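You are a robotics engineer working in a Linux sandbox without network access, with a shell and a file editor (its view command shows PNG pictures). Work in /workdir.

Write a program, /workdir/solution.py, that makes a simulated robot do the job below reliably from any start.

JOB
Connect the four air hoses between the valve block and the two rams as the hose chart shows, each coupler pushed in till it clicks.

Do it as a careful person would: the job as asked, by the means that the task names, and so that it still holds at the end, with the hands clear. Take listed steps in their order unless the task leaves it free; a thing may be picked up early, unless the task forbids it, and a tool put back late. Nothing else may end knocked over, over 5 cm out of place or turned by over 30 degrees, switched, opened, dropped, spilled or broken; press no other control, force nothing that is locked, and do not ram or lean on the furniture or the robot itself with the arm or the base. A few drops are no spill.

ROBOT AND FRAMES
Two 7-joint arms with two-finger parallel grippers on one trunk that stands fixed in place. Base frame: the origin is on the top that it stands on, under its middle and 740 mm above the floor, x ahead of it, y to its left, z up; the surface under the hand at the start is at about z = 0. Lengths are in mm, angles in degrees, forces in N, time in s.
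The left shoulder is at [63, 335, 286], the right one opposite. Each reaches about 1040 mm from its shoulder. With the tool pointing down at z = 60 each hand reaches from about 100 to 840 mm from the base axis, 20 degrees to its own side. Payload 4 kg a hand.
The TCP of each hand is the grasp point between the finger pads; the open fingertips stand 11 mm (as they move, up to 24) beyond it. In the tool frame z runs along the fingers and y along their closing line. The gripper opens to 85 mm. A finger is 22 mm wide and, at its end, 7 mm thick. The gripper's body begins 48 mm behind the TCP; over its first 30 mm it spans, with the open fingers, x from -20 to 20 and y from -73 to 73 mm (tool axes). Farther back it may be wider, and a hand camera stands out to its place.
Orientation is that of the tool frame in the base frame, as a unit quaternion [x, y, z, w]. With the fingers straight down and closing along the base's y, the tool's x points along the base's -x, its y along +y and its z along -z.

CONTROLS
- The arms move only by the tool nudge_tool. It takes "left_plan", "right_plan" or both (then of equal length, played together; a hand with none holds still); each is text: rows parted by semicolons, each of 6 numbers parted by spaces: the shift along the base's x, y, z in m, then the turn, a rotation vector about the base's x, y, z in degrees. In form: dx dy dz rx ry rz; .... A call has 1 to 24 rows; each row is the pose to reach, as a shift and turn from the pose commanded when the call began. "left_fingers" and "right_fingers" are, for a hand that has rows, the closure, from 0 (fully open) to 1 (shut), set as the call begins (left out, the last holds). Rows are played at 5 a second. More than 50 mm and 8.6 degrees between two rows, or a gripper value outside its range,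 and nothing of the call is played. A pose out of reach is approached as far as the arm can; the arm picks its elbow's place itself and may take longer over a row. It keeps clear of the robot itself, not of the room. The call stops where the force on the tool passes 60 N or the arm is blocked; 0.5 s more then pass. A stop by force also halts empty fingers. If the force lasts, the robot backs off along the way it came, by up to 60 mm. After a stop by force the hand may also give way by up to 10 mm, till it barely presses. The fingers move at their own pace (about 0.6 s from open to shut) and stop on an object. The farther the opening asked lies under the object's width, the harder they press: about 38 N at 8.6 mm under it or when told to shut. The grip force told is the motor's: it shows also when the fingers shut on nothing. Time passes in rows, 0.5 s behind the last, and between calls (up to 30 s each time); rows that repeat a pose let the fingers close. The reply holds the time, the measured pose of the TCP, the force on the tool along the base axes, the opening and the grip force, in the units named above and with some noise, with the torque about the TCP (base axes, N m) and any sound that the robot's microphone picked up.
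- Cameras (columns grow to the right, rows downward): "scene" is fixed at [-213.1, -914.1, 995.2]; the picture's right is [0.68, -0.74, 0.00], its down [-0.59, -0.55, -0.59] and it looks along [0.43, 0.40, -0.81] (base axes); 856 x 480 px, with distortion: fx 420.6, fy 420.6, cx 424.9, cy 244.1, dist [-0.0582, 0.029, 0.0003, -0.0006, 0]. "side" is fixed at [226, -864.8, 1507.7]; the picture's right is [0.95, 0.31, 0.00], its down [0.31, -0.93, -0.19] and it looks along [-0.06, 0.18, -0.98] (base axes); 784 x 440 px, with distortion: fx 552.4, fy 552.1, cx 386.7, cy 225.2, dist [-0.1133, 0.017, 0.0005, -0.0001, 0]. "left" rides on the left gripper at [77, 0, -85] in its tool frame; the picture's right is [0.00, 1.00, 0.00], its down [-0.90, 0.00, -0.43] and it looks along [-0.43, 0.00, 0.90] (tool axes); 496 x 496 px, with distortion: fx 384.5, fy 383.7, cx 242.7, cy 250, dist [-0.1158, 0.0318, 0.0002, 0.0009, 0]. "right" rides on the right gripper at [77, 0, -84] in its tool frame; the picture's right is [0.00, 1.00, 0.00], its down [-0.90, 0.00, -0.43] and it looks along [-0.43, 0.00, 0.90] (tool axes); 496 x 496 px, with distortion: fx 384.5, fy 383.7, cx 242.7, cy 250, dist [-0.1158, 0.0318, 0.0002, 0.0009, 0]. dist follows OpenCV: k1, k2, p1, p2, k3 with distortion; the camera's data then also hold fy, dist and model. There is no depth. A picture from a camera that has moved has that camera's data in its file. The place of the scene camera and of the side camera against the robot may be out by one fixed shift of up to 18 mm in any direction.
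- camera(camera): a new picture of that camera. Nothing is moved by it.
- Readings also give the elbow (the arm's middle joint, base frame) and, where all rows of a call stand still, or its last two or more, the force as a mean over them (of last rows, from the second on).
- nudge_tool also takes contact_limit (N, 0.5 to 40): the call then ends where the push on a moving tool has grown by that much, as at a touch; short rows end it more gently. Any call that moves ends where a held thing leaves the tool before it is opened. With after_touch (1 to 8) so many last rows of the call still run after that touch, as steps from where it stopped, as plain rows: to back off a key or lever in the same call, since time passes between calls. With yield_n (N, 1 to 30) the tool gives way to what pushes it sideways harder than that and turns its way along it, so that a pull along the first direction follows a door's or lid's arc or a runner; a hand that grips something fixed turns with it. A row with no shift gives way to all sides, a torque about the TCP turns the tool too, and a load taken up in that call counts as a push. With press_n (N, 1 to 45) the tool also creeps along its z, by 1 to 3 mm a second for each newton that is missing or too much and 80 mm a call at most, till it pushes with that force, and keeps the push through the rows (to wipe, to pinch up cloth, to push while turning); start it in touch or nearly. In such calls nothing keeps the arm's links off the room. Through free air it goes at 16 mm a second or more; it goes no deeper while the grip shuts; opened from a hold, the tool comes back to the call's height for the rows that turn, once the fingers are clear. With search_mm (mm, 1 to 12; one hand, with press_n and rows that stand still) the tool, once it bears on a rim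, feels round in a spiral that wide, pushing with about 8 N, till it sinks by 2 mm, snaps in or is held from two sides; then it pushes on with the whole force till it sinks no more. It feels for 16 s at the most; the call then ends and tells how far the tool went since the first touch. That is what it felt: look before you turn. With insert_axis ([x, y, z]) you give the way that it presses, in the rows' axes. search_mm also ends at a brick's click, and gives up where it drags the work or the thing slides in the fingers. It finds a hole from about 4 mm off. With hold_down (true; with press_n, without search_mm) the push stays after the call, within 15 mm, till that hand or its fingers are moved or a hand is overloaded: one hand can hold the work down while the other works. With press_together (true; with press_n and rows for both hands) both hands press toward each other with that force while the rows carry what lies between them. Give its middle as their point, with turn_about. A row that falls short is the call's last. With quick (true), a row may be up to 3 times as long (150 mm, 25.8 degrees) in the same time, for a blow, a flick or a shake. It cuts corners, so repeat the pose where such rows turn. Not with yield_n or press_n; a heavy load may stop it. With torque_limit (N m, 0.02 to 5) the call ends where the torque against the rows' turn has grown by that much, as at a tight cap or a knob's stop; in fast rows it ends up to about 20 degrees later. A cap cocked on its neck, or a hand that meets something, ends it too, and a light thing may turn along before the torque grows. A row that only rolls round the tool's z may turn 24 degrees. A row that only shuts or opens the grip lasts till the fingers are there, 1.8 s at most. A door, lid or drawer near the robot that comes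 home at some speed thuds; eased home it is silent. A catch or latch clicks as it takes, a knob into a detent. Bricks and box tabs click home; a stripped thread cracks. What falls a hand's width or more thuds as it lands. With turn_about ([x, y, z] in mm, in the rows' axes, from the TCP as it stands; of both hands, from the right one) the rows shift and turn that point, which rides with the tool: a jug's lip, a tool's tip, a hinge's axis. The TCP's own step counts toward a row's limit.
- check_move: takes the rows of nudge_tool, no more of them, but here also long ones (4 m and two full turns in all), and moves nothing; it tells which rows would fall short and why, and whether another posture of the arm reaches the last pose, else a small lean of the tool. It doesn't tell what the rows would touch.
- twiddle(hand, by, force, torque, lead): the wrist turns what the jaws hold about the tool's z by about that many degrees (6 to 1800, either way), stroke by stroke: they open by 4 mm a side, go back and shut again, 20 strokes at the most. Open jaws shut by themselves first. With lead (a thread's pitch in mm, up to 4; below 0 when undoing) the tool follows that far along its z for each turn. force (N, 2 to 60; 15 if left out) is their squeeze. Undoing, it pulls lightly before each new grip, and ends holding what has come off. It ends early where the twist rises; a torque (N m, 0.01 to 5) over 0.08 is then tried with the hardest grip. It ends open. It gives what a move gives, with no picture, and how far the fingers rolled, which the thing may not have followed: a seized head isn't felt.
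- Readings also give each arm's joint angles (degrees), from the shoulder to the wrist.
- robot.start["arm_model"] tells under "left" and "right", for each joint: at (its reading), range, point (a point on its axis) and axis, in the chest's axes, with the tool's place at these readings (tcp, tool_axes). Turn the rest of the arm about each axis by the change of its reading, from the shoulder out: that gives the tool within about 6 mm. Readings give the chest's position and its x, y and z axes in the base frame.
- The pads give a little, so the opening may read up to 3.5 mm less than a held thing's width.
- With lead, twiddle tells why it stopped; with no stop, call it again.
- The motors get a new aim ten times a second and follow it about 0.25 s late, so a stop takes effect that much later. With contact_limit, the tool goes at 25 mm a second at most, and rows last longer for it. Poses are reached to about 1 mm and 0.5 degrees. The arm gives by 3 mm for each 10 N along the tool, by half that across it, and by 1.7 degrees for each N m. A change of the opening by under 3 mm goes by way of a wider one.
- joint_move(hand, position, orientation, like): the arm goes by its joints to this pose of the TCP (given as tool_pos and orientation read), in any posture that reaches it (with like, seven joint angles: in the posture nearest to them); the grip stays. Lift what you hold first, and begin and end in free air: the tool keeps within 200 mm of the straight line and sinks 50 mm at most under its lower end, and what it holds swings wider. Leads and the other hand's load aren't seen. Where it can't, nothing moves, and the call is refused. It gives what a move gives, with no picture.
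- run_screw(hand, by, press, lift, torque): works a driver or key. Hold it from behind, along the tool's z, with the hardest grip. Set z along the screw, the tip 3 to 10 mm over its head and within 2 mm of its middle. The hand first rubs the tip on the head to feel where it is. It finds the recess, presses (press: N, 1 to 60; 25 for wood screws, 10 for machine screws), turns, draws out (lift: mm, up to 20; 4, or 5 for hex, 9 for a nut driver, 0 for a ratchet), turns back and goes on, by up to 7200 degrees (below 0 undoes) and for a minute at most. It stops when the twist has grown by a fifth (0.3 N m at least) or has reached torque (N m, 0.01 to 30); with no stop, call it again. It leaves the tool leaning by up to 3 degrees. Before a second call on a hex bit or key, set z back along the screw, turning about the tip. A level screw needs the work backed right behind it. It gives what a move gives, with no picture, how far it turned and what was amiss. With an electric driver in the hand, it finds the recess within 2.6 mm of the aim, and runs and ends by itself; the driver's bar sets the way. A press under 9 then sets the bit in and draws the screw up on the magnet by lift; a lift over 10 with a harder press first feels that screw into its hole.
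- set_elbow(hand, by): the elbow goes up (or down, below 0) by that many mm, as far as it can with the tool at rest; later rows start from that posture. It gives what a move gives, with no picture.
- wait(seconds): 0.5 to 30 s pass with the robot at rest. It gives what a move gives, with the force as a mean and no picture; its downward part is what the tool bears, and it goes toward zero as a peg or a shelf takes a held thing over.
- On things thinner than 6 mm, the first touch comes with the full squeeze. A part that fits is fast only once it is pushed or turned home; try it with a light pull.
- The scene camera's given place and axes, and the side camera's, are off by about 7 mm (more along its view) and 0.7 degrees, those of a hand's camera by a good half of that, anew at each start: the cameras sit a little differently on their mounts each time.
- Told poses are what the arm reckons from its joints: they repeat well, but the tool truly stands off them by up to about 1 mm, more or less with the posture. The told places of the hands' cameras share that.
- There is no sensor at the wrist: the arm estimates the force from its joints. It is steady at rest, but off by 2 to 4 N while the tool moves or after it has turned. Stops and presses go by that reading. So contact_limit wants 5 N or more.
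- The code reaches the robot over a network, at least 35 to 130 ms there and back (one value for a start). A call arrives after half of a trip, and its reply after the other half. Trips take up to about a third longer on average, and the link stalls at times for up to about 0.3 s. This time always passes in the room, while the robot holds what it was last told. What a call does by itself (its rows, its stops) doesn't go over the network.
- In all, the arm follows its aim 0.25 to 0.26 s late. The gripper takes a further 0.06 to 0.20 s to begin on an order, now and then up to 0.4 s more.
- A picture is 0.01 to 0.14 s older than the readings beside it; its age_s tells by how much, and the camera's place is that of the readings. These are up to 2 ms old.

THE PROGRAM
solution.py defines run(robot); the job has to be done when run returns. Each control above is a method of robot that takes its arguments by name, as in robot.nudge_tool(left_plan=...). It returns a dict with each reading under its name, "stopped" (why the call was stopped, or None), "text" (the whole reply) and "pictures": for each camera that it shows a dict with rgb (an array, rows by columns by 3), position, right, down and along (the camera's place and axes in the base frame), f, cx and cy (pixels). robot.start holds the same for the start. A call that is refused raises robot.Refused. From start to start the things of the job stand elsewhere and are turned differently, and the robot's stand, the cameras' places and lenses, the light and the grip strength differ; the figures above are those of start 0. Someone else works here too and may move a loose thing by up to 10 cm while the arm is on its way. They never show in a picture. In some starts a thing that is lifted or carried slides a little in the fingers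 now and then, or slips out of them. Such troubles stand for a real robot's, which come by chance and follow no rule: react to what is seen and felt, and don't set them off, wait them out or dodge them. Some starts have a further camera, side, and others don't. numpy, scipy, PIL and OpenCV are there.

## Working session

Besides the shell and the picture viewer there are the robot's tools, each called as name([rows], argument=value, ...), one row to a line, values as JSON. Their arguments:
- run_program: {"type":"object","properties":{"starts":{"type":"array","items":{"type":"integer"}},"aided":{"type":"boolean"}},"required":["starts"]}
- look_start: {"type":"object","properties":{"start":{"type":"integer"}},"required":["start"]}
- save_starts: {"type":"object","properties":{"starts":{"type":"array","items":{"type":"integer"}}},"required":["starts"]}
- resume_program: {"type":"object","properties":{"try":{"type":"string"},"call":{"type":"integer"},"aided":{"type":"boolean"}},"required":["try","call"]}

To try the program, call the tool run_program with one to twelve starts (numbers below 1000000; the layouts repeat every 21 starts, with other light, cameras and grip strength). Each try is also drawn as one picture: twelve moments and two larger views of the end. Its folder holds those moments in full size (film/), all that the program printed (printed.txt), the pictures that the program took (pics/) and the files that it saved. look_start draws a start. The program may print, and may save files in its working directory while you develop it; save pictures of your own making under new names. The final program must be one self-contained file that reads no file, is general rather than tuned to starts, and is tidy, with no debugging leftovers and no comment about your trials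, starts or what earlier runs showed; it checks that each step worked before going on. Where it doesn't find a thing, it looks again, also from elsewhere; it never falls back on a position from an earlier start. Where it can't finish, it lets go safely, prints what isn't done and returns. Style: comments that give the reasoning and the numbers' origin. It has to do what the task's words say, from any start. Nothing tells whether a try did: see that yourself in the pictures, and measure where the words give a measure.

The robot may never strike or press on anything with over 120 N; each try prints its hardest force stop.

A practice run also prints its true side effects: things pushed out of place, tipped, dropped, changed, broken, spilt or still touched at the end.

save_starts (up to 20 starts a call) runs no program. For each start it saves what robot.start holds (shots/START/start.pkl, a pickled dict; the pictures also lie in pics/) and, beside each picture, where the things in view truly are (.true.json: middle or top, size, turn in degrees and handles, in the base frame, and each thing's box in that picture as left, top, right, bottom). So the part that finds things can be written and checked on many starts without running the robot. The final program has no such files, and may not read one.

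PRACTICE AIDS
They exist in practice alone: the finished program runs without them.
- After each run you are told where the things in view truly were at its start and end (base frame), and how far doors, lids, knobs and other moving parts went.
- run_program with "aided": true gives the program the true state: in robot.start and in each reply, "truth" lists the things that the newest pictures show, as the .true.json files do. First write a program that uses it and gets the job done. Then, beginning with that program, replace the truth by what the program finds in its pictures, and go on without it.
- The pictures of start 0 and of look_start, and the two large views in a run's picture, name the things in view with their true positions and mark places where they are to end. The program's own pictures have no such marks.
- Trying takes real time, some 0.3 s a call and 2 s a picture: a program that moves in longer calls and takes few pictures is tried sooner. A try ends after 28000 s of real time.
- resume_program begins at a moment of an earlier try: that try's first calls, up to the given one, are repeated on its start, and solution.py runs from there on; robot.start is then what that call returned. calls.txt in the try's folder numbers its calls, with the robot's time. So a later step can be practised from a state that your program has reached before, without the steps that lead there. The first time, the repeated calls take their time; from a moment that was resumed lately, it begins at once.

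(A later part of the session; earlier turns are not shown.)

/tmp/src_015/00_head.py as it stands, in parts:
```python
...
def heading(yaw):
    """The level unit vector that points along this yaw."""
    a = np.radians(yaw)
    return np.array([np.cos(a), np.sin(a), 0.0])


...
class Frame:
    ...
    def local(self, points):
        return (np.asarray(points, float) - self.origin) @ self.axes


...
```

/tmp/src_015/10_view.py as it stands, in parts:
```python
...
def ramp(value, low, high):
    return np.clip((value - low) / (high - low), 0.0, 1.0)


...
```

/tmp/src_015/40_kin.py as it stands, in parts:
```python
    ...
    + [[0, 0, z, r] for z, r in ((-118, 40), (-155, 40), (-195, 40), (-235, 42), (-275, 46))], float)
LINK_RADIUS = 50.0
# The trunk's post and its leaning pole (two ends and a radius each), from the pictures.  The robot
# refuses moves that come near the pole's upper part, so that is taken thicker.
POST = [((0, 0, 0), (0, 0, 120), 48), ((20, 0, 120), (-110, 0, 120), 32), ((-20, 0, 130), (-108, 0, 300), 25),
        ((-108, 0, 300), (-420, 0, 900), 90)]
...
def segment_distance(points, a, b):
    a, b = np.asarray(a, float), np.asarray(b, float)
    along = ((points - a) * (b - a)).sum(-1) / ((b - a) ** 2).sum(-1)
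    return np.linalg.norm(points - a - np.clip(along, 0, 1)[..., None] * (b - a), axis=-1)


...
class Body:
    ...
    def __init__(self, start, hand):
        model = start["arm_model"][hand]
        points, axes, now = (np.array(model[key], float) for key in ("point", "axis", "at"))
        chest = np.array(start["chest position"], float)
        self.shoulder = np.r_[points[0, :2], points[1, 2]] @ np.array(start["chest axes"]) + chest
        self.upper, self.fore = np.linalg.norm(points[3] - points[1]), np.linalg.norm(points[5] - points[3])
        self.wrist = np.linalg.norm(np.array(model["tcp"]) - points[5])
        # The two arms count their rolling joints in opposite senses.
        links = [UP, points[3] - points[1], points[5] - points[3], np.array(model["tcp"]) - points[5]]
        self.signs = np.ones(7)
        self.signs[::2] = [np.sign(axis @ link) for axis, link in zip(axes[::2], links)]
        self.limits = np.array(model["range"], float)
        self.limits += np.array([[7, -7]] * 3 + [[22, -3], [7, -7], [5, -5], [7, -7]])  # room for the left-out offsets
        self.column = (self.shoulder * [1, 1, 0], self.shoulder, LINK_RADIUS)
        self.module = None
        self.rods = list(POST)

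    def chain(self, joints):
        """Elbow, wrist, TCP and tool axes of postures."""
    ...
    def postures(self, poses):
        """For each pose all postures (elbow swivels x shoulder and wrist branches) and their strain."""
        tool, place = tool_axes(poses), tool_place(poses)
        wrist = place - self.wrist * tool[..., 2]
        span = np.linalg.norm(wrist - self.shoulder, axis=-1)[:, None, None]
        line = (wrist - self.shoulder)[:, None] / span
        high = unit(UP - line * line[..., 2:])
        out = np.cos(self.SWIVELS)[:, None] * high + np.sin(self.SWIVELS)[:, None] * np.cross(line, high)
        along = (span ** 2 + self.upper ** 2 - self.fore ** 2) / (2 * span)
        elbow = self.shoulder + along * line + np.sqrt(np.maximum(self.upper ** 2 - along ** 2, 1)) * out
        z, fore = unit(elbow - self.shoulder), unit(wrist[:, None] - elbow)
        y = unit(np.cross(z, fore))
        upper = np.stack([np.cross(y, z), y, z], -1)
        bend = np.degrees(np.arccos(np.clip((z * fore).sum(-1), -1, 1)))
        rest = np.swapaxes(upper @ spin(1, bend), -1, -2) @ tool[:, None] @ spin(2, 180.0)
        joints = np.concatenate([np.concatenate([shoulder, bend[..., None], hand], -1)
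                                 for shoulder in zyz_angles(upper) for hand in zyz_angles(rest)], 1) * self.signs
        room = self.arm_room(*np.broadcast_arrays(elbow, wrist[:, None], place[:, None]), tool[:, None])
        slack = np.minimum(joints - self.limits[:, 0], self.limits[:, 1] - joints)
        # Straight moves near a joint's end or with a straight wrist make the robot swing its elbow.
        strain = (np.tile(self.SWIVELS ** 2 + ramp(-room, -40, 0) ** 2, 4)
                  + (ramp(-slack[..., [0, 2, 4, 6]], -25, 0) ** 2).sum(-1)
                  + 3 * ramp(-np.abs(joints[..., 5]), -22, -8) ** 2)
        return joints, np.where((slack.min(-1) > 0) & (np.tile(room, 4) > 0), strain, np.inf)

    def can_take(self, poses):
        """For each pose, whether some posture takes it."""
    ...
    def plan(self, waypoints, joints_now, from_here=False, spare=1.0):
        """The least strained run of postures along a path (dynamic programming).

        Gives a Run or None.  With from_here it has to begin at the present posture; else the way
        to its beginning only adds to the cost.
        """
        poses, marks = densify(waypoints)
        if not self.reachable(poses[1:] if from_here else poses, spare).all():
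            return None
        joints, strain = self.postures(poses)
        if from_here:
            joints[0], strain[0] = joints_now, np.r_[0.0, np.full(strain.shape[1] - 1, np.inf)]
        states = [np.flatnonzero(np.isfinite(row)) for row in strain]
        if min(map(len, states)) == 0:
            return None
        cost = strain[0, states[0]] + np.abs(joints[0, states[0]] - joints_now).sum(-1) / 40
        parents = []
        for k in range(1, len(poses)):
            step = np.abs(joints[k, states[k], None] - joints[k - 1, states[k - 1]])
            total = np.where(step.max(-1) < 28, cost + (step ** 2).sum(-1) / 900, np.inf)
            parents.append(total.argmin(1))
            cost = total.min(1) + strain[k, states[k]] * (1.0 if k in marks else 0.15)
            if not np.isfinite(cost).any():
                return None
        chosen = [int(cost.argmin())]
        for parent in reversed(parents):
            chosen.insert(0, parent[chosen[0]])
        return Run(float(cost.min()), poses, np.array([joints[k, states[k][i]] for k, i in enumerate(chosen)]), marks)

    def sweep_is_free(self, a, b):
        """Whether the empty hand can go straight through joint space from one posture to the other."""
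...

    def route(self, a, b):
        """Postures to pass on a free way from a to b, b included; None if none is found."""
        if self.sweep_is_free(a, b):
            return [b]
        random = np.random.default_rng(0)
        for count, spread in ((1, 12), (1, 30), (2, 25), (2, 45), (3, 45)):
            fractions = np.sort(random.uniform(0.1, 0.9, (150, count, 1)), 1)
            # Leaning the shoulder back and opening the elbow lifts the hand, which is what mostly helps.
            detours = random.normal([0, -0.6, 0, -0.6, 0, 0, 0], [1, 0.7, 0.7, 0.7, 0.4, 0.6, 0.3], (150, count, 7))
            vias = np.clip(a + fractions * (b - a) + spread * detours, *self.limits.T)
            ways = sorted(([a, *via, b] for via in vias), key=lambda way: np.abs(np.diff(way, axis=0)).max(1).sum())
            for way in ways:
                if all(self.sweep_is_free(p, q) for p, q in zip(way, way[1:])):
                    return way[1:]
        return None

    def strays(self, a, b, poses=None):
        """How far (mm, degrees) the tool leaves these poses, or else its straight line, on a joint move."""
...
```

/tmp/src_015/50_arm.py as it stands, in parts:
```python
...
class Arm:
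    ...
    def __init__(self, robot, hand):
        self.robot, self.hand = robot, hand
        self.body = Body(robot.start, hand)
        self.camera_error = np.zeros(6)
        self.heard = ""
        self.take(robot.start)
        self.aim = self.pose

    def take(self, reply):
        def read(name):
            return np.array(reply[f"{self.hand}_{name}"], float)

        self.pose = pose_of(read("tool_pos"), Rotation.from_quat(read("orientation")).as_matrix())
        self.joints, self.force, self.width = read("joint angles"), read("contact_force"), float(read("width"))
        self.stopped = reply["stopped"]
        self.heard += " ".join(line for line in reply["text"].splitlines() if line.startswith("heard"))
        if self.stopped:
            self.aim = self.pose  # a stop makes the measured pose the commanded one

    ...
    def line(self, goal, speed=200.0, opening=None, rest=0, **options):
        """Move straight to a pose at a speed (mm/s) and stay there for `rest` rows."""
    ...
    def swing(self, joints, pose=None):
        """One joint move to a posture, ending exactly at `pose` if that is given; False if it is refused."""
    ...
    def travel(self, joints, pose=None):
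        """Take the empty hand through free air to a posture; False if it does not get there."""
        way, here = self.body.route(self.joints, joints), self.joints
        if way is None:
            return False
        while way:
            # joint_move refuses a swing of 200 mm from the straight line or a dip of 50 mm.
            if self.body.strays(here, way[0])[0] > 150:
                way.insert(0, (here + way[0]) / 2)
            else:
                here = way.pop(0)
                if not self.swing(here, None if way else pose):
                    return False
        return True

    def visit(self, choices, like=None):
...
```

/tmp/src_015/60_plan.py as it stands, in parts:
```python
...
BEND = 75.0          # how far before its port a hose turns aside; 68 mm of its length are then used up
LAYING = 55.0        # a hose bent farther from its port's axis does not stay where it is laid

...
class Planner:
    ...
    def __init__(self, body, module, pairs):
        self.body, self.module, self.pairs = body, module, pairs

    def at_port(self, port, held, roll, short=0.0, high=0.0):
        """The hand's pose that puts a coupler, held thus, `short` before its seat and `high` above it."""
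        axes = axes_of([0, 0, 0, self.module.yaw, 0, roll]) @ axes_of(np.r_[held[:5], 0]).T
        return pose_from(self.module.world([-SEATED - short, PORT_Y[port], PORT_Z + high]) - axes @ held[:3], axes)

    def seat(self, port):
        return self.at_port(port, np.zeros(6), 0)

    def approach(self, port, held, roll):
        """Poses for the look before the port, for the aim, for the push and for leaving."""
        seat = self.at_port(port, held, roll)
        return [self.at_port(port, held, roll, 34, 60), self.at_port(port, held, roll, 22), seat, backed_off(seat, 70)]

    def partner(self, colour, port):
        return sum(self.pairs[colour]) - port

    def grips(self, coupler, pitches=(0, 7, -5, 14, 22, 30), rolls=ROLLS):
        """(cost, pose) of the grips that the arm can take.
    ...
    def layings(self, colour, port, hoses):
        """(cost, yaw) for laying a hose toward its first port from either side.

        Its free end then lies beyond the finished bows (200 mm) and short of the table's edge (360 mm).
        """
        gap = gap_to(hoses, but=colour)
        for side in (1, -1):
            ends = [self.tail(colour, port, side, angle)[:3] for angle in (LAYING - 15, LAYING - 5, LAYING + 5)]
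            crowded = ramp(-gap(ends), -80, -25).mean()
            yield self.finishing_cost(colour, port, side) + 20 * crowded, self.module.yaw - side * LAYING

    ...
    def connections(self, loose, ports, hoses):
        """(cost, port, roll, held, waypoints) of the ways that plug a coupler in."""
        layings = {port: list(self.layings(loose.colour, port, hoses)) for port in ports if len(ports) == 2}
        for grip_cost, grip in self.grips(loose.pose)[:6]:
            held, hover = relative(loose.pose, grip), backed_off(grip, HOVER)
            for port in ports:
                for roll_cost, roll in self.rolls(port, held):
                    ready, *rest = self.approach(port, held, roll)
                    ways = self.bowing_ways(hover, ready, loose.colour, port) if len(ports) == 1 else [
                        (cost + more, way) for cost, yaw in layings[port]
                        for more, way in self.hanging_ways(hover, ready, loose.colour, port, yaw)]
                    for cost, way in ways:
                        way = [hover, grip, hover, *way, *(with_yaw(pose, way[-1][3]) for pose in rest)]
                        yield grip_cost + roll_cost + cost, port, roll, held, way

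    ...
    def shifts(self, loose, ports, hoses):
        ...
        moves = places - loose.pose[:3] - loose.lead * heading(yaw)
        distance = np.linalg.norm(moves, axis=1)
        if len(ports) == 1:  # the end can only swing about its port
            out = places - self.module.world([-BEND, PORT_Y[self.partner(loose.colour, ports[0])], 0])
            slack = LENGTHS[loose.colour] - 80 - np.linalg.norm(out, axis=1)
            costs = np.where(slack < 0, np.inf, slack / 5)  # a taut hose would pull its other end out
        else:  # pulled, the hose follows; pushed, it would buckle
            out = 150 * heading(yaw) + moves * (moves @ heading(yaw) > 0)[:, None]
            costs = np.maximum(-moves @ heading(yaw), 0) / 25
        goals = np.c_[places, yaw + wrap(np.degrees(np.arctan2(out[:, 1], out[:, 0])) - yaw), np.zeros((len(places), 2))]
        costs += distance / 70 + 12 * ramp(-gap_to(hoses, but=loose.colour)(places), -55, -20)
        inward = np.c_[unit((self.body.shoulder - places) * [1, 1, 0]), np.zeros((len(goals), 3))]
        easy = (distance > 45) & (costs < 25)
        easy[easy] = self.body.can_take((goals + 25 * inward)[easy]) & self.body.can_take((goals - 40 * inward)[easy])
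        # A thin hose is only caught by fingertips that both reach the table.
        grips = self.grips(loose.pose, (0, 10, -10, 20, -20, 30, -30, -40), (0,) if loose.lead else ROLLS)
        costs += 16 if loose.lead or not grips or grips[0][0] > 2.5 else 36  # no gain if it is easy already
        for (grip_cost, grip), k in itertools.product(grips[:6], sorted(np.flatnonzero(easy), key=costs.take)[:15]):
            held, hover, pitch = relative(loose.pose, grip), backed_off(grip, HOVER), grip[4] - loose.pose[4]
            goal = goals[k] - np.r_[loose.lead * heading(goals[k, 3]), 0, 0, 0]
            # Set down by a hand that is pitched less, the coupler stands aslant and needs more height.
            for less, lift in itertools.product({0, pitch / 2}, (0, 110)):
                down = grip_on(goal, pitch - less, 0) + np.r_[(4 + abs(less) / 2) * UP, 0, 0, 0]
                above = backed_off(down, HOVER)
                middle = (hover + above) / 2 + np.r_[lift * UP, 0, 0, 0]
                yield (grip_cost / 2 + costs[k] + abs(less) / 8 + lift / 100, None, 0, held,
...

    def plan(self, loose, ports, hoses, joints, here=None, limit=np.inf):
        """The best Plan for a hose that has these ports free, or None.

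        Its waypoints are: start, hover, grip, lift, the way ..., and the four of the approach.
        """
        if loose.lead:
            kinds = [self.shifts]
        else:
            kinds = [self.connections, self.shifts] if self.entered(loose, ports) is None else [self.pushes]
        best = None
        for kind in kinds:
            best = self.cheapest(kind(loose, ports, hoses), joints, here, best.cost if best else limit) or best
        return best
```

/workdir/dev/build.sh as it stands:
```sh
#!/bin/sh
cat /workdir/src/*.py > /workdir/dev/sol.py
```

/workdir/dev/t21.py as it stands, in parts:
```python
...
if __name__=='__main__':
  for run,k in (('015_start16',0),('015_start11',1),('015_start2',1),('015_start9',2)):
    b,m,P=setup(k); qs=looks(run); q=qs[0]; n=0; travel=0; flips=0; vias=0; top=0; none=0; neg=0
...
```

```bash
cd /workdir; sed -n '112,146p;176,190p' runs/015_start11/log.txt | sed "s/'orientation.*//" | python3 -c "
import sys,re
for l in sys.stdin: print(re.sub(r'(\d+)\.\d{4,}',r'\1',l.rstrip())[:210])"; grep -h 'thud' runs/*/log.txt | cut -c1-200; grep -l thud runs/*/log.txt
```

```text
  #80 nudge r t=244 real=1.7/561 p=[ 313.  -646.   124.8] F=[ 1.3  0.2 -1.3] w=84.7 q=[ 100  -37  134  106 -143  -59   16] dq=0
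  #81 joint r t=247 real=4.6/566 p=[ 180.6 -830.9  347.1] F=[ 0.9 -0.3 -1.5] w=84.7 q=[  87  -39  128   58 -137 -105   53] dq=8
  #82 camera right 1.5s
  #83 joint r t=252 real=5.5/573 p=[ 181.5 -501.   417.6] F=[ 0.4  1.1 -0.2] w=84.7 q=[  40  -19   56   96 -160 -110   17] dq=3
  #84 camera right 2.0s
  #85 joint r t=258 real=6.7/582 p=[ 181.3 -171.2  417.5] F=[ 0.   0.  -1.2] w=84.7 q=[ 140  -35   53   97 -168 -105  -90] dq=6
  #86 camera right 2.1s
   orange 0 [-271.3 -384.9    8. ] -116 cost 4.2 (8.7, 3, 0, array([-0.,  0.]))
  #87 joint r t=264 real=4.8/592 p=[ 537.7 -326.1  496.7] F=[-0.5 -0.1 -2.8] w=84.7 q=[ 107  -45   58   84 -137  -77  -55] dq=2
  #88 joint r t=266 real=2.5/594 p=[ 491.5 -884.8  627.9] F=[ 0.8 -2.1 -1.1] w=84.7 q=[  76  -55   63   68 -106  -50  -22] dq=1
  #89 joint_move REFUSED it found no way there; nothing moved {'hand': 'right', 'position': [-106, -1154, 696], 'like': [44, -63, 68, 52, -75, -22, 11],
  #90 joint_move REFUSED it found no way there; nothing moved {'hand': 'right', 'position': [396, -1074, 594], 'like': [70, -56, 103, 60, -45, 18, 50],
  #91 joint_move REFUSED it found no way there; nothing moved {'hand': 'right', 'position': [417, -1083, 598], 'like': [75, -59, 105, 52, -42, 24, 63],
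orange hose: it cannot be looked at
  #92 nudge r t=268 real=0.7/596 p=[ 491.7 -884.   627.9] F=[ 1.2 -1.9 -1.1] w=84.7 q=[  76  -55   63   69 -106  -50  -22] dq=0
  #93 joint r t=272 real=4.1/600 p=[ 107.5 -831.   349.5] F=[ 0.4  0.5 -1.7] w=84.7 q=[  62  -52   85   65 -121 -111   46] dq=2
  #94 camera right 1.9s
  #95 joint r t=275 real=2.9/605 p=[ 180.5 -501.2  417. ] F=[-0.4  1.3 -0.9] w=84.7 q=[  40  -19   56   96 -160 -110   17] dq=3
  #96 camera right 1.4s
  #97 joint r t=282 real=6.4/614 p=[ 181.2 -171.2  417.5] F=[ 0.8  0.2 -2.6] w=84.7 q=[ 140  -35   53   97 -168 -105  -90] dq=6
  #98 camera right 1.1s
   orange 35 [-246.8 -334.5    8. ] -118 cost 25.7 (21.3, None, 0, array([-0.,  0.]))
   orange 69 [-230.  -305.9    8. ] -124 cost 27.0 None
   orange 96 [-214.1 -283.     8. ] -124 cost 28.2 None
   orange 124 [-198.5 -260.3    8. ] -126 cost 29.3 None
   orange 0 [-270.9 -385.     8. ] -115 cost 29.3 (8.8, 3, 0, array([-0.,  0.]))
  #99 joint r t=290 real=6.4/629 p=[ 538.4 -325.9  496.4] F=[-0.7 -0.4 -4.5] w=84.7 q=[ 106  -45   58   84 -138  -76  -55] dq=2
  #100 joint r t=293 real=2.9/632 p=[ 491.4 -884.8  628.3] F=[ 1.  -1.5 -0.6] w=84.7 q=[  76  -56   62   68 -106  -50  -21] dq=2
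  #101 joint_move REFUSED it found no way there; nothing moved {'hand': 'right', 'position': [-106, -1155, 696], 'like': [44, -63, 68, 52, -75, -22, 11],
  #102 joint_move REFUSED it found no way there; nothing moved {'hand': 'right', 'position': [397, -1075, 595], 'like': [71, -56, 103, 59, -44, 18, 50],
  #103 joint_move REFUSED it found no way there; nothing moved {'hand': 'right', 'position': [418, -1084, 598], 'like': [75, -59, 104, 52, -42, 24, 64],
orange hose: it cannot be looked at
  #104 nudge r t=294 real=0.7/633 p=[ 491.5 -884.8  628.2] F=[ 1.  -1.4 -0.7] w=84.7 q=[  76  -56   62   68 -106  -50  -21] dq=0
  #105 joint r t=299 real=4.3/637 p=[ 180.6 -830.9  346.9] F=[ 0.8  1.1 -0.6] w=84.7 q=[  85  -41  120   58 -133 -107   50] dq=5
  #106 camera right 1.2s
  #127 camera right 1.8s
  #128 joint r t=350 real=4.2/718 p=[ 181.  -501.   417.2] F=[ 2.   1.5 -1.8] w=85.1 q=[  40  -19   56   96 -160 -110   17] dq=3
  #129 camera right 1.3s
  #130 joint r t=356 real=6.3/726 p=[ 181.4 -171.   416.8] F=[ 2.9  1.8 -1.2] w=85.1 q=[ 140  -35   53   97 -168 -105  -90] dq=6
  #131 camera right 1.3s
   orange 0 [-119.6 -449.6    8. ] -81 cost 3.0 (9.9, 3, 0, array([-0.,  0.]))
  #132 joint r t=362 real=5.3/736 p=[ 527.7 -285.1  502.3] F=[ 2.1  2.4 -0.5] w=85.1 q=[ 117  -26   69   80 -133  -85  -36] dq=3
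  #133 joint r t=366 real=3.5/739 p=[ 537.1 -663.8  796.8] F=[2.5 4.5 1.7] w=85.1 q=[ 94 -16  83  62 -98 -66  15] dq=6
  #134 joint_move REFUSED it found no way there; nothing moved {'hand': 'right', 'position': [522, -948, 736], 'like': [86, -32, 115, 64, -41, -3, 80],
  #135 joint_move REFUSED it found no way there; nothing moved {'hand': 'right', 'position': [521, -961, 840], 'like': [97, -37, 107, 50, -53, -20, 56],
  #136 joint r t=369 real=2.9/744 p=[ 466.4 -914.3  895.4] F=[2.  4.1 3.1] w=85.1 q=[ 87 -31  96  56 -60 -28  50] dq=3
  #137 joint r t=373 real=3.4/747 p=[ 613.8 -903.2  569.3] F=[2.7 5.2 0.7] w=85.1 q=[ 90 -45 112  61   1  24 109] dq=5
  #138 joint r t=376 real=3.5/751 p=[ 244.5 -932.1  146.3] F=[ 4.3  3.3 -2.8] w=85.1 q=[ 93 -56 133  66  58  78 167] dq=3
  #139 camera right 1.7s
  #140 joint r t=378 real=1.9/754 p=[ 201.3 -950.8  109.7] F=[ 3.3  4.  -1.3] w=85.1 q=[ 83 -61 134  57  41  76 157] dq=4
  #135 joint r t=346 real=5.5/620 p=[  97.  -837.6  303.3] F=[ 0.4 -1.8 -1.3] w=15.6 q=[ -62   31   42   71  -21   85 -153] dq=2  heard: thud, thud
runs/013_start9/log.txt
```

```bash
cd /workdir; python3 - <<'E'
import re,glob,numpy as np
np.set_printoptions(precision=0,suppress=True,linewidth=200)
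acc=[];
for f in sorted(glob.glob('runs/01[2-5]_*/log.txt')):
    last=None
    for l in open(f):
        if 'REFUSED' in l and "'like'" in l:
            like=np.array(eval(re.search(r"'like': (\[[^\]]*\])",l).group(1))); pos=np.array(eval(re.search(r"'position': (\[[^\]]*\])",l).group(1)))
            print(f[5:16],l.split('REFUSED')[1][:30],last[0],last[1],'->',pos,like)
        m=re.search(r'p=\[([^\]]*)\].* q=\[([^\]]*)\]',l)
        if m and l.startswith('  #'):
            last=(np.array(m.group(1).split(),float),np.array(m.group(2).split(),float))
            if ' joint ' in l: acc.append(last[1])
acc=np.array(acc); print(len(acc),np.sort(np.abs(acc[:,5]))[:60]); print(np.sort(np.abs(acc[:,1]))[:30])
E
```

```text
013_start8/  it found no way there; nothin [300. -82. 417.] [-170.  -14.  147.   74.   -3.  105.  136.] -> [-54. -39. 430.] [-112.  -11.  133.   76.   -0.  107.  143.]
013_start8/  it found no way there; nothin [300. -82. 417.] [-170.  -14.  147.   74.   -3.  106.  136.] -> [-54. -40. 430.] [-112.  -11.  133.   76.   -0.  107.  143.]
013_start8/  it found no way there; nothin [300. -82. 417.] [-170.  -14.  147.   74.   -4.  105.  137.] -> [-54. -39. 430.] [-112.  -11.  133.   77.   -1.  106.  143.]
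013_start8/  it found no way there; nothin [300. -82. 417.] [-170.  -14.  148.   74.   -3.  105.  137.] -> [-54. -39. 429.] [-112.  -11.  133.   77.   -1.  106.  143.]
013_start8/  it found no way there; nothin [300. -82. 417.] [-170.  -14.  148.   74.   -3.  105.  137.] -> [-54. -39. 430.] [-112.  -11.  133.   76.   -1.  107.  143.]
013_start8/  it found no way there; nothin [300. -81. 417.] [-169.  -14.  148.   74.   -3.  106.  136.] -> [-54. -39. 430.] [-111.  -11.  133.   76.   -0.  107.  143.]
013_start8/  it found no way there; nothin [300. -82. 417.] [-171.  -14.  145.   75.   -3.  105.  136.] -> [-54. -40. 429.] [-113.  -11.  131.   77.   -0.  106.  142.]
013_start8/  it found no way there; nothin [300. -81. 417.] [-169.  -14.  147.   74.   -3.  106.  136.] -> [-54. -39. 430.] [-112.  -11.  133.   76.   -0.  107.  143.]
013_start8/  it found no way there; nothin [299. -81. 417.] [-170.  -14.  146.   75.   -3.  105.  136.] -> [-54. -40. 430.] [-113.  -11.  132.   77.   -1.  106.  143.]
013_start8/  it found no way there; nothin [300. -81. 417.] [-170.  -14.  147.   74.   -3.  105.  137.] -> [-54. -39. 430.] [-112.  -11.  133.   76.   -1.  106.  143.]
013_start8/  it found no way there; nothin [300. -81. 417.] [-170.  -15.  146.   74.   -3.  106.  136.] -> [-54. -40. 430.] [-113.  -11.  132.   76.   -0.  107.  142.]
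013_start8/  it found no way there; nothin [300. -82. 417.] [-170.  -14.  147.   74.   -3.  105.  136.] -> [-54. -39. 430.] [-112.  -11.  133.   77.   -1.  106.  143.]
013_start8/  it found no way there; nothin [300. -82. 417.] [-171.  -15.  146.   74.   -3.  106.  136.] -> [-54. -39. 430.] [-113.  -11.  132.   76.   -0.  107.  142.]
013_start8/  it found no way there; nothin [300. -82. 417.] [-170.  -14.  147.   74.   -3.  105.  137.] -> [-54. -39. 430.] [-112.  -11.  133.   76.   -1.  107.  143.]
013_start8/  it found no way there; nothin [300. -81. 417.] [-169.  -14.  147.   74.   -3.  106.  136.] -> [-54. -39. 430.] [-112.  -11.  133.   76.   -0.  107.  143.]
013_start8/  it found no way there; nothin [299. -82. 417.] [-171.  -14.  146.   75.   -3.  105.  136.] -> [-54. -40. 430.] [-113.  -11.  132.   77.   -0.  106.  142.]
013_start8/  it found no way there; nothin [300. -82. 418.] [-170.  -14.  147.   74.   -3.  105.  137.] -> [-54. -40. 430.] [-112.  -11.  133.   76.   -1.  107.  143.]
013_start8/  it found no way there; nothin [300. -82. 417.] [-171.  -14.  145.   74.   -3.  105.  136.] -> [-54. -39. 430.] [-113.  -11.  131.   77.   -0.  106.  142.]
013_start8/  it found no way there; nothin [300. -82. 417.] [-170.  -14.  147.   74.   -3.  105.  136.] -> [-54. -39. 430.] [-112.  -11.  133.   76.   -1.  107.  143.]
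013_start8/  it found no way there; nothin [300. -82. 417.] [-170.  -14.  147.   74.   -3.  105.  136.] -> [-54. -39. 430.] [-112.  -11.  133.   76.   -1.  106.  143.]
013_start8/  it found no way there; nothin [299. -82. 417.] [-170.  -14.  147.   75.   -3.  105.  137.] -> [-54. -40. 429.] [-112.  -11.  133.   77.   -1.  106.  143.]
013_start8/  it found no way there; nothin [300. -82. 417.] [-170.  -14.  146.   74.   -3.  105.  136.] -> [-54. -40. 430.] [-113.  -11.  132.   76.   -0.  107.  143.]
013_start8/  it found no way there; nothin [300. -82. 417.] [-170.  -14.  147.   74.   -3.  105.  136.] -> [-54. -40. 430.] [-112.  -11.  132.   77.   -0.  106.  143.]
013_start8/  it found no way there; nothin [300. -82. 418.] [-170.  -14.  147.   74.   -3.  106.  136.] -> [-54. -39. 430.] [-112.  -11.  133.   76.   -0.  107.  143.]
013_start8/  it found no way there; nothin [300. -81. 417.] [-171.  -14.  146.   74.   -3.  105.  136.] -> [-54. -39. 430.] [-113.  -11.  132.   76.   -0.  106.  142.]
013_start8/  it found no way there; nothin [300. -82. 418.] [-170.  -14.  146.   74.   -3.  105.  136.] -> [-54. -40. 430.] [-113.  -11.  132.   76.   -0.  106.  143.]
013_start8/  it found no way there; nothin [300. -82. 417.] [-170.  -14.  146.   74.   -3.  105.  136.] -> [-54. -39. 430.] [-112.  -11.  132.   76.   -0.  107.  142.]
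013_start8/  it found no way there; nothin [300. -82. 417.] [-170.  -14.  147.   74.   -3.  105.  136.] -> [-54. -39. 430.] [-112.  -11.  133.   76.   -1.  107.  143.]
013_start8/  it found no way there; nothin [300. -81. 418.] [-170.  -14.  146.   74.   -3.  105.  136.] -> [-54. -39. 430.] [-113.  -11.  132.   76.   -0.  107.  142.]
013_start8/  it found no way there; nothin [300. -82. 417.] [-170.  -14.  148.   74.   -3.  105.  137.] -> [-54. -39. 430.] [-112.  -11.  133.   77.   -1.  106.  143.]
013_start8/  it found no way there; nothin [300. -82. 417.] [-170.  -14.  148.   74.   -3.  105.  137.] -> [-53. -39. 430.] [-112.  -11.  133.   76.   -1.  107.  143.]
013_start8/  it found no way there; nothin [300. -82. 417.] [-171.  -14.  146.   74.   -3.  105.  136.] -> [-53. -40. 430.] [-113.  -11.  132.   77.   -0.  106.  142.]
013_start8/  it found no way there; nothin [300. -81. 418.] [-170.  -14.  146.   74.   -3.  105.  136.] -> [-54. -39. 430.] [-113.  -11.  132.   76.   -0.  106.  143.]
013_start8/  it found no way there; nothin [300. -82. 417.] [-170.  -14.  147.   74.   -3.  106.  136.] -> [-54. -39. 430.] [-112.  -11.  132.   76.   -0.  107.  143.]
013_start9/  it found no way there; nothin [ 123. -651.  370.] [ -8.   2.  74.  94.  -2.  85. -42.] -> [ 210. -526.  224.] [ 40.  13. 105. 125. -15.  59. -52.]
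013_start9/  it found no way there; nothin [300. -80. 417.] [-170.  -14.  147.   74.   -3.  105.  136.] -> [-56. -38. 430.] [-112.  -11.  133.   76.   -0.  106.  142.]
013_start9/  it found no way there; nothin [300. -80. 417.] [-170.  -15.  146.   74.   -3.  105.  136.] -> [-56. -38. 430.] [-112.  -11.  132.   76.   -0.  106.  142.]
013_start9/  it found no way there; nothin [300. -80. 417.] [-170.  -14.  147.   74.   -3.  105.  136.] -> [-56. -38. 430.] [-112.  -11.  133.   76.   -1.  106.  142.]
013_start9/  it found no way there; nothin [301. -79. 418.] [-170.  -15.  146.   74.   -3.  106.  136.] -> [-56. -37. 431.] [-112.  -12.  132.   76.   -0.  107.  142.]
013_start9/  it found no way there; nothin [300. -80. 417.] [-170.  -15.  145.   74.   -3.  106.  136.] -> [-56. -38. 430.] [-112.  -12.  131.   76.   -0.  107.  142.]
013_start9/  it found no way there; nothin [301. -79. 417.] [-170.  -15.  146.   74.   -3.  105.  136.] -> [-56. -38. 430.] [-112.  -12.  131.   76.   -0.  106.  142.]
013_start9/  it found no way there; nothin [300. -80. 417.] [-170.  -15.  146.   74.   -3.  105.  136.] -> [-56. -38. 430.] [-112.  -11.  132.   76.   -0.  106.  142.]
013_start9/  it found no way there; nothin [301. -80. 417.] [-170.  -15.  146.   74.   -3.  105.  136.] -> [-56. -38. 430.] [-112.  -12.  132.   76.   -0.  107.  142.]
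013_start9/  it found no way there; nothin [300. -80. 417.] [-170.  -14.  147.   74.   -3.  105.  136.] -> [-56. -38. 430.] [-112.  -11.  132.   76.   -0.  106.  142.]
013_start9/  it found no way there; nothin [300. -80. 417.] [-171.  -14.  146.   74.   -3.  105.  136.] -> [-56. -38. 430.] [-113.  -11.  131.   76.   -0.  106.  142.]
013_start9/  it found no way there; nothin [300. -80. 417.] [-170.  -14.  147.   74.   -3.  105.  136.] -> [-56. -38. 430.] [-112.  -11.  132.   76.   -0.  106.  142.]
013_start9/  it found no way there; nothin [300. -80. 417.] [-170.  -14.  146.   74.   -3.  105.  136.] -> [-56. -39. 430.] [-112.  -11.  131.   76.   -0.  106.  142.]
013_start9/  it found no way there; nothin [300. -79. 417.] [-169.  -15.  147.   74.   -3.  106.  136.] -> [-56. -38. 430.] [-112.  -12.  132.   76.   -0.  107.  142.]
013_start9/  it found no way there; nothin [300. -79. 417.] [-170.  -15.  145.   74.   -2.  106.  135.] -> [-56. -38. 431.] [-112.  -12.  131.   76.    0.  107.  142.]
013_start9/  it found no way there; nothin [301. -80. 417.] [-170.  -15.  147.   74.   -3.  105.  136.] -> [-56. -38. 430.] [-112.  -11.  133.   76.   -0.  107.  142.]
013_start9/  it found no way there; nothin [301. -80. 417.] [-170.  -15.  147.   74.   -3.  105.  136.] -> [-56. -37. 430.] [-112.  -11.  133.   76.   -0.  106.  142.]
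013_start9/  it found no way there; nothin [300. -80. 417.] [-170.  -15.  146.   74.   -3.  105.  136.] -> [-56. -38. 430.] [-112.  -12.  132.   76.   -0.  107.  142.]
013_start9/  it found no way there; nothin [300. -80. 417.] [-171.  -15.  145.   74.   -3.  105.  136.] -> [-56. -38. 430.] [-113.  -11.  131.   76.   -0.  106.  142.]
013_start9/  it found no way there; nothin [300. -79. 417.] [-169.  -14.  147.   74.   -3.  105.  136.] -> [-56. -38. 430.] [-112.  -11.  133.   76.   -1.  106.  143.]
013_start9/  it found no way there; nothin [300. -79. 418.] [-170.  -14.  146.   74.   -3.  105.  136.] -> [-56. -38. 430.] [-112.  -11.  132.   76.   -0.  106.  142.]
013_start9/  it found no way there; nothin [300. -80. 417.] [-170.  -15.  146.   74.   -3.  105.  136.] -> [-56. -38. 430.] [-112.  -12.  132.   76.   -0.  106.  142.]
013_start9/  it found no way there; nothin [301. -80. 417.] [-170.  -15.  147.   74.   -3.  106.  136.] -> [-56. -38. 430.] [-112.  -12.  133.   76.   -1.  107.  142.]
013_start9/  it found no way there; nothin [300. -80. 417.] [-171.  -15.  145.   74.   -3.  105.  135.] -> [-56. -38. 430.] [-113.  -12.  131.   76.   -0.  107.  142.]
013_start9/  it found no way there; nothin [300. -79. 417.] [-169.  -15.  147.   74.   -3.  105.  136.] -> [-56. -38. 430.] [-112.  -11.  133.   76.   -0.  107.  142.]
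013_start9/  it found no way there; nothin [300. -80. 417.] [-170.  -15.  146.   74.   -3.  105.  136.] -> [-56. -38. 430.] [-112.  -12.  132.   76.   -0.  106.  142.]
014_start3/  it found no way there; nothin [ 258. -226.  143.] [ -69.  -42.  -79.  139.  -38.   48. -150.] -> [ 266. -214.  117.] [ -74.  -52.  -89.  136.  -44.   52. -165.]
014_start3/  it found no way there; nothin [213. -32. 418.] [-163.   -5.  136.   83.    0.   96.  120.] -> [-133.  -71.  487.] [-107.    1.  132.   75.   -6.  102.  124.]
014_start3/  it found no way there; nothin [213. -32. 418.] [-163.   -5.  136.   83.    0.   96.  120.] -> [-133.  -75.  464.] [-120.   -1.  118.   78.   -6.  100.  123.]
014_start3/  it found no way there; nothin [213. -32. 418.] [-163.   -5.  136.   83.    0.   96.  120.] -> [-132.  -65.  471.] [-107.    1.  133.   77.   -5.   99.  123.]
014_start8/  it found no way there; nothin [  4. -21. 418.] [-159.  -26.   70.   88. -159.  -98. -129.] -> [-145.  -22.  883.] [-143.  -18.   54.   24. -164.  -92. -122.]
014_start8/  it found no way there; nothin [  4. -21. 418.] [-159.  -26.   70.   88. -159.  -98. -129.] -> [-141.  -12.  888.] [-143.  -18.   55.   24. -163.  -91. -122.]
014_start8/  it found no way there; nothin [  4. -21. 418.] [-159.  -26.   70.   88. -159.  -98. -129.] -> [  -5. -233.  374.] [-139.  -25.   48.  109. -168. -111. -119.]
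014_start8/  it found no way there; nothin [  4. -21. 418.] [-159.  -26.   70.   88. -159.  -98. -129.] -> [   6. -214.  353.] [-125.  -32.   68.  109. -168. -112. -113.]
014_start8/  it found no way there; nothin [  4. -21. 418.] [-159.  -26.   70.   88. -159.  -98. -129.] -> [  10. -217.  347.] [-124.  -33.   68.  111. -168. -111. -114.]
014_start8/  it found no way there; nothin [  4. -21. 418.] [-159.  -26.   70.   88. -159.  -98. -129.] -> [ 115. -238.  306.] [-113.  -37.   87.  129. -165. -112.  -98.]
015_start11  it found no way there; nothin [ 492. -885.  628.] [  76.  -55.   63.   68. -106.  -50.  -22.] -> [ -107. -1155.   697.] [ 45. -64.  69.  53. -76. -23.  12.]
015_start11  it found no way there; nothin [ 492. -885.  628.] [  76.  -55.   63.   68. -106.  -50.  -22.] -> [  396. -1075.   594.] [ 71. -57. 104.  60. -45.  18.  50.]
015_start11  it found no way there; nothin [ 492. -885.  628.] [  76.  -55.   63.   68. -106.  -50.  -22.] -> [  417. -1083.   598.] [ 76. -60. 105.  52. -42.  24.  64.]
015_start11  it found no way there; nothin [ 491. -885.  628.] [  76.  -56.   62.   68. -106.  -50.  -21.] -> [ -107. -1155.   696.] [ 45. -64.  69.  53. -76. -22.  12.]
015_start11  it found no way there; nothin [ 491. -885.  628.] [  76.  -56.   62.   68. -106.  -50.  -21.] -> [  397. -1075.   595.] [ 71. -57. 104.  60. -45.  18.  51.]
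015_start11  it found no way there; nothin [ 491. -885.  628.] [  76.  -56.   62.   68. -106.  -50.  -21.] -> [  419. -1084.   599.] [ 76. -60. 105.  52. -42.  24.  64.]
015_start11  it found no way there; nothin [ 537. -664.  797.] [ 94. -16.  83.  62. -98. -66.  15.] -> [ 522. -949.  737.] [ 86. -33. 115.  65. -42.  -3.  81.]
015_start11  it found no way there; nothin [ 537. -664.  797.] [ 94. -16.  83.  62. -98. -66.  15.] -> [ 522. -962.  841.] [ 97. -37. 107.  50. -54. -20.  56.]
015_start16  it found no way there; nothin [ 538. -365.  911.] [ 102.  -26.   51.   38. -144.  -67.  -23.] -> [ 475. -920.  894.] [ 83. -39.  99.  49. -63.  10.  61.]
015_start16  it found no way there; nothin [ 538. -365.  911.] [ 102.  -26.   51.   38. -144.  -67.  -23.] -> [ 510. -897.  862.] [ 83. -36.  99.  56. -62.   4.  60.]
015_start16  it found no way there; nothin [ 538. -365.  911.] [ 102.  -26.   51.   38. -144.  -67.  -23.] -> [ 470. -934.  858.] [ 80. -37. 100.  55. -66.   4.  50.]
015_start16  it found no way there; nothin [ 414. -354.  338.] [  16.   -1.   18.  102.    3.   69. -127.] -> [ 166. -252.  145.] [ 104.   11.   65.  141.   -4.   49. -152.]
3350 [ 0.  1.  3.  3.  4.  4.  5.  5.  6.  6.  9. 13. 14. 14. 15. 16. 18. 19. 20. 21. 23. 23. 24. 24. 25. 26. 26. 28. 28. 28. 28. 29. 30. 31. 31. 31. 31. 31. 31. 31. 31. 31. 31. 31. 31. 31. 31. 31. 31.
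 31. 31. 31. 32. 32. 32. 32. 32. 32. 32. 32.]
[0. 0. 0. 0. 0. 0. 0. 0. 0. 0. 0. 0. 0. 0. 0. 0. 0. 0. 0. 0. 0. 0. 0. 0. 0. 0. 0. 0. 0. 0.]
```

```bash
cd /workdir; cp -r src /tmp/src_015b; python3 - <<'E'
import re
p='src/40_kin.py'; s=open(p).read()
s=s.replace("""                  + 3 * ramp(-np.abs(joints[..., 5]), -22, -8) ** 2)
""","""                  + 3 * ramp(-np.abs(joints[..., 5]), -22, -8) ** 2)
        # The ports are measured with the shoulder bent forward; bent over backward, the hand is 2 mm off.
        strain += BACK * ramp(-joints[..., 1], 0, 50)
""")
s=s.replace("np.abs(joints[0, states[0]] - joints_now).sum(-1) / 40","np.abs(joints[0, states[0]] - joints_now).sum(-1) / DIST")
s=s.replace("LINK_RADIUS = 50.0\n","LINK_RADIUS = 50.0\nBACK, DIST = 0, 40\n")
open(p,'w').write(s)
E
sh dev/build.sh; cat >> dev/t21.py <<'E'
E
sed -i 's/^  for run,k in/ for sol.BACK,sol.DIST in ((3,40),(6,40),(3,80),(6,80),(10,60)):\n  print(sol.BACK,sol.DIST)\n  for run,k in/' dev/t21.py; time python3 dev/t21.py
```

```text
3 40
015_start16 n 123 travel/move 72 |q3|>100 30 q2<-20 19 vias 6 none 0 high 0  logged:  35 43
015_start11 n 82 travel/move 98 |q3|>100 46 q2<-20 25 vias 6 none 0 high 0  logged:  21 37
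015_start2 n 62 travel/move 85 |q3|>100 14 q2<-20 13 vias 11 none 0 high 1  logged:  15 12
015_start9 n 63 travel/move 75 |q3|>100 18 q2<-20 9 vias 5 none 0 high 0  logged:  13 15
6 40
015_start16 n 123 travel/move 71 |q3|>100 23 q2<-20 9 vias 7 none 0 high 0  logged:  35 43
015_start11 n 82 travel/move 93 |q3|>100 32 q2<-20 8 vias 7 none 0 high 0  logged:  21 37
015_start2 n 62 travel/move 88 |q3|>100 8 q2<-20 4 vias 10 none 0 high 1  logged:  15 12
015_start9 n 63 travel/move 82 |q3|>100 23 q2<-20 8 vias 5 none 0 high 0  logged:  13 15
3 80
015_start16 n 123 travel/move 78 |q3|>100 13 q2<-20 11 vias 7 none 0 high 0  logged:  35 43
015_start11 n 82 travel/move 92 |q3|>100 21 q2<-20 8 vias 9 none 0 high 0  logged:  21 37
015_start2 n 62 travel/move 85 |q3|>100 5 q2<-20 5 vias 9 none 0 high 1  logged:  15 12
015_start9 n 63 travel/move 85 |q3|>100 21 q2<-20 7 vias 6 none 0 high 0  logged:  13 15
6 80
015_start16 n 123 travel/move 76 |q3|>100 15 q2<-20 6 vias 7 none 0 high 0  logged:  35 43
015_start11 n 82 travel/move 110 |q3|>100 18 q2<-20 0 vias 8 none 0 high 0  logged:  21 37
015_start2 n 62 travel/move 113 |q3|>100 9 q2<-20 0 vias 11 none 0 high 1  logged:  15 12
015_start9 n 63 travel/move 97 |q3|>100 17 q2<-20 0 vias 7 none 0 high 0  logged:  13 15
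10 60
015_start16 n 123 travel/move 82 |q3|>100 26 q2<-20 2 vias 9 none 0 high 0  logged:  35 43
015_start11 n 82 travel/move 108 |q3|>100 23 q2<-20 0 vias 9 none 0 high 0  logged:  21 37
015_start2 n 62 travel/move 106 |q3|>100 14 q2<-20 0 vias 11 none 0 high 0  logged:  15 12
015_start9 n 63 travel/move 99 |q3|>100 21 q2<-20 0 vias 7 none 0 high 0  logged:  13 15
real	0m28.660s
user	0m28.611s
sys	0m0.196s
```

```bash
cd /workdir; python3 - <<'E'
def edit(p, *pairs):
    s=open(p).read()
    for a,b in pairs:
        assert s.count(a)==1,(p,a,s.count(a))
        s=s.replace(a,b)
    open(p,'w').write(s)

edit('src/40_kin.py',
 ("BACK, DIST = 0, 40\n",""),
 ("strain += BACK * ramp(-joints[..., 1], 0, 50)","strain += 4 * ramp(-joints[..., 1], 0, 50)"),
 (".sum(-1) / DIST",".sum(-1) / 80"),
 ("""        self.rods = list(POST)
""","""        self.rods = list(POST)
        self.random = np.random.default_rng(0)
"""),
 ('''    def route(self, a, b):
        """Postures to pass on a free way from a to b, b included; None if none is found."""
        if self.sweep_is_free(a, b):
            return [b]
        random = np.random.default_rng(0)
''','''    def route(self, a, b, direct):
        """Postures to pass on a free way from a to b, b included; None if none is found."""
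        if direct and self.sweep_is_free(a, b):
            return [b]
        random = self.random
'''),
 ("""            vias = np.clip(a + fractions * (b - a) + spread * detours, *self.limits.T)
""","""            vias = np.clip(a + fractions * (b - a) + spread * detours, *self.limits.T)
            vias[..., 5] = np.copysign(np.maximum(np.abs(vias[..., 5]), 30), vias[..., 5])  # no halt with a straight wrist
"""))

edit('src/50_arm.py',
 ("""        self.heard = ""
""","""        self.heard = set()
"""),
 ("""        self.heard += " ".join(line for line in reply["text"].splitlines() if line.startswith("heard"))
""","""        for line in reply["text"].splitlines():
            if line.startswith("heard:"):
                self.heard.update(line.replace(",", " ").split()[1:])
"""),
 ('''        way, here = self.body.route(self.joints, joints), self.joints
        if way is None:
            return False
        while way:
            # joint_move refuses a swing of 200 mm from the straight line or a dip of 50 mm.
            if self.body.strays(here, way[0])[0] > 150:
                way.insert(0, (here + way[0]) / 2)
            else:
                here = way.pop(0)
                if not self.swing(here, None if way else pose):
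                    return False
        return True
''','''        for attempt in range(3):  # where the robot refuses a way, it is offered a detour
            way, here = self.body.route(self.joints, joints, direct=attempt == 0), self.joints
            if way is None:
                break
            while way:
                # joint_move refuses a swing of 200 mm from the straight line or a dip of 50 mm.
                if self.body.strays(here, way[0])[0] > 150:
                    way.insert(0, (here + way[0]) / 2)
                    continue
                here = way.pop(0)
                if not self.swing(here, None if way else pose):
                    break
            else:
                return True
        return False
'''))

edit('src/60_plan.py',
 ("""LAYING = 55.0 ""","""BOW = 195.0          # how far a connected hose stands out from the ports
LAYING = 55.0 """),
 ("""        self.body, self.module, self.pairs = body, module, pairs
""","""        self.body, self.module, self.pairs = body, module, pairs
        self.plugged = set()

    def free_ports(self, colour):
        return [port for port in self.pairs[colour] if port not in self.plugged]

    def under_bows(self, points, also=None):
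        \"\"\"How far (0 to 1) points lie within the bows of the connected hoses, and of this one more.\"\"\"
        points, depth = self.module.local(points) * [1, 1, 0], -np.inf
        for colour in COLOURS:
            if colour == also or not self.free_ports(colour):
                ends = PORT_Y[list(self.pairs[colour])]
                radius = max(np.ptp(ends) / 2, 55)  # a hose bends no tighter
                depth = np.maximum(depth, radius - segment_distance(points, [0, ends.mean(), 0],
                                                                    [radius - BOW, ends.mean(), 0]))
        return ramp(depth, -30, 0)
"""),
 ("""        Its free end then lies beyond the finished bows (200 mm) and short of the table's edge (360 mm).""",
  """        Its free end then lies beyond the finished bows and short of the table's edge (360 mm)."""),
 ("""        layings = {port: list(self.layings(loose.colour, port, hoses)) for port in ports if len(ports) == 2}
""","""        layings = {port: list(self.layings(loose.colour, port, hoses)) for port in ports if len(ports) == 2}
        # Lifted within a bow that lies over it, a hose winds round that bow and may catch on it.
        trapped = 30 * self.under_bows(loose.pose[:3]) * (len(ports) == 2)
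"""),
 ("yield grip_cost + roll_cost + cost, port, roll, held, way","yield grip_cost + roll_cost + trapped + cost, port, roll, held, way"),
 ("""            costs = np.maximum(-moves @ heading(yaw), 0) / 25
""","""            costs = np.maximum(-moves @ heading(yaw), 0) / 25 + 20 * self.under_bows(places)
"""),
 ("""        costs += 16 if loose.lead or not grips or grips[0][0] > 2.5 else 36  # no gain if it is easy already
""","""        trapped = self.under_bows(loose.pose[:3]) * (len(ports) == 2)
        easy_already = grips and grips[0][0] < 2.5 and not loose.lead and trapped < 0.5
        costs += 16 + 20 * bool(easy_already) + 10 * trapped
        if len(ports) == 2:  # the laying is still to come
            costs += min(cost for port in ports for cost, _ in self.layings(loose.colour, port, hoses))
"""),
 ("""    def plan(self, loose, ports, hoses, joints, here=None, limit=np.inf):
        \"\"\"The best Plan for a hose that has these ports free, or None.
""","""    def plan(self, loose, hoses, joints, here=None, limit=np.inf):
        \"\"\"The best Plan for something to grip, or None.
"""),
 ("""        if loose.lead:
            kinds = [self.shifts]
""","""        ports = self.free_ports(loose.colour)
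        if loose.lead:
            kinds = [self.shifts]
"""))
E
grep -n 'plugged\|free_ports' src/70_job.py | cut -c1-150
```

```text
31:        self.plugged = set()
113:    def free_ports(self, colour):
114:        return [port for port in self.pairs[colour] if port not in self.plugged]
125:        """(doubt, Loose) of a colour's couplers in a picture, without those that are plugged in."""
132:                    if port not in self.plugged:
154:                if len(others) < len(self.free_ports(loose.colour)) and not any(same_place(loose.pose, o) for o in others):
162:            ports = self.free_ports(colour)
174:            cost = (45 * (len(self.free_ports(loose.colour)) - 1) - np.median(self.module.local(hoses[loose.colour])[:, 0]) / 40
181:                plan = self.planner.plan(loose, self.free_ports(loose.colour), hoses, self.arm.joints, limit=limit - cost)
194:            begun = {colour for colour in COLOURS if len(self.free_ports(colour)) == 1}
195:            if step and (len(couplers) + len(self.plugged) == 8
204:        arm, ports = self.arm, self.free_ports(loose.colour)
312:        self.plugged.add(plan.port)
352:        """Look at the plugged ports, and forget those whose coupler is not seen seated."""
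354:        unseen = {port: colour for colour in COLOURS for port in self.pairs[colour] if port in self.plugged}
366:        self.plugged -= set(unseen)
371:                step = self.next_step() if len(self.plugged) < 8 else None
375:                before = set(self.plugged)
377:                if len(self.plugged) == 8 or self.last_resort and self.plugged == before:
379:                self.tried, self.last_resort = [], self.plugged == before
399:    missing = [f"{colour} hose to {PORT_NAMES[port]}" for colour in COLOURS for port in job.free_ports(colour)]
```

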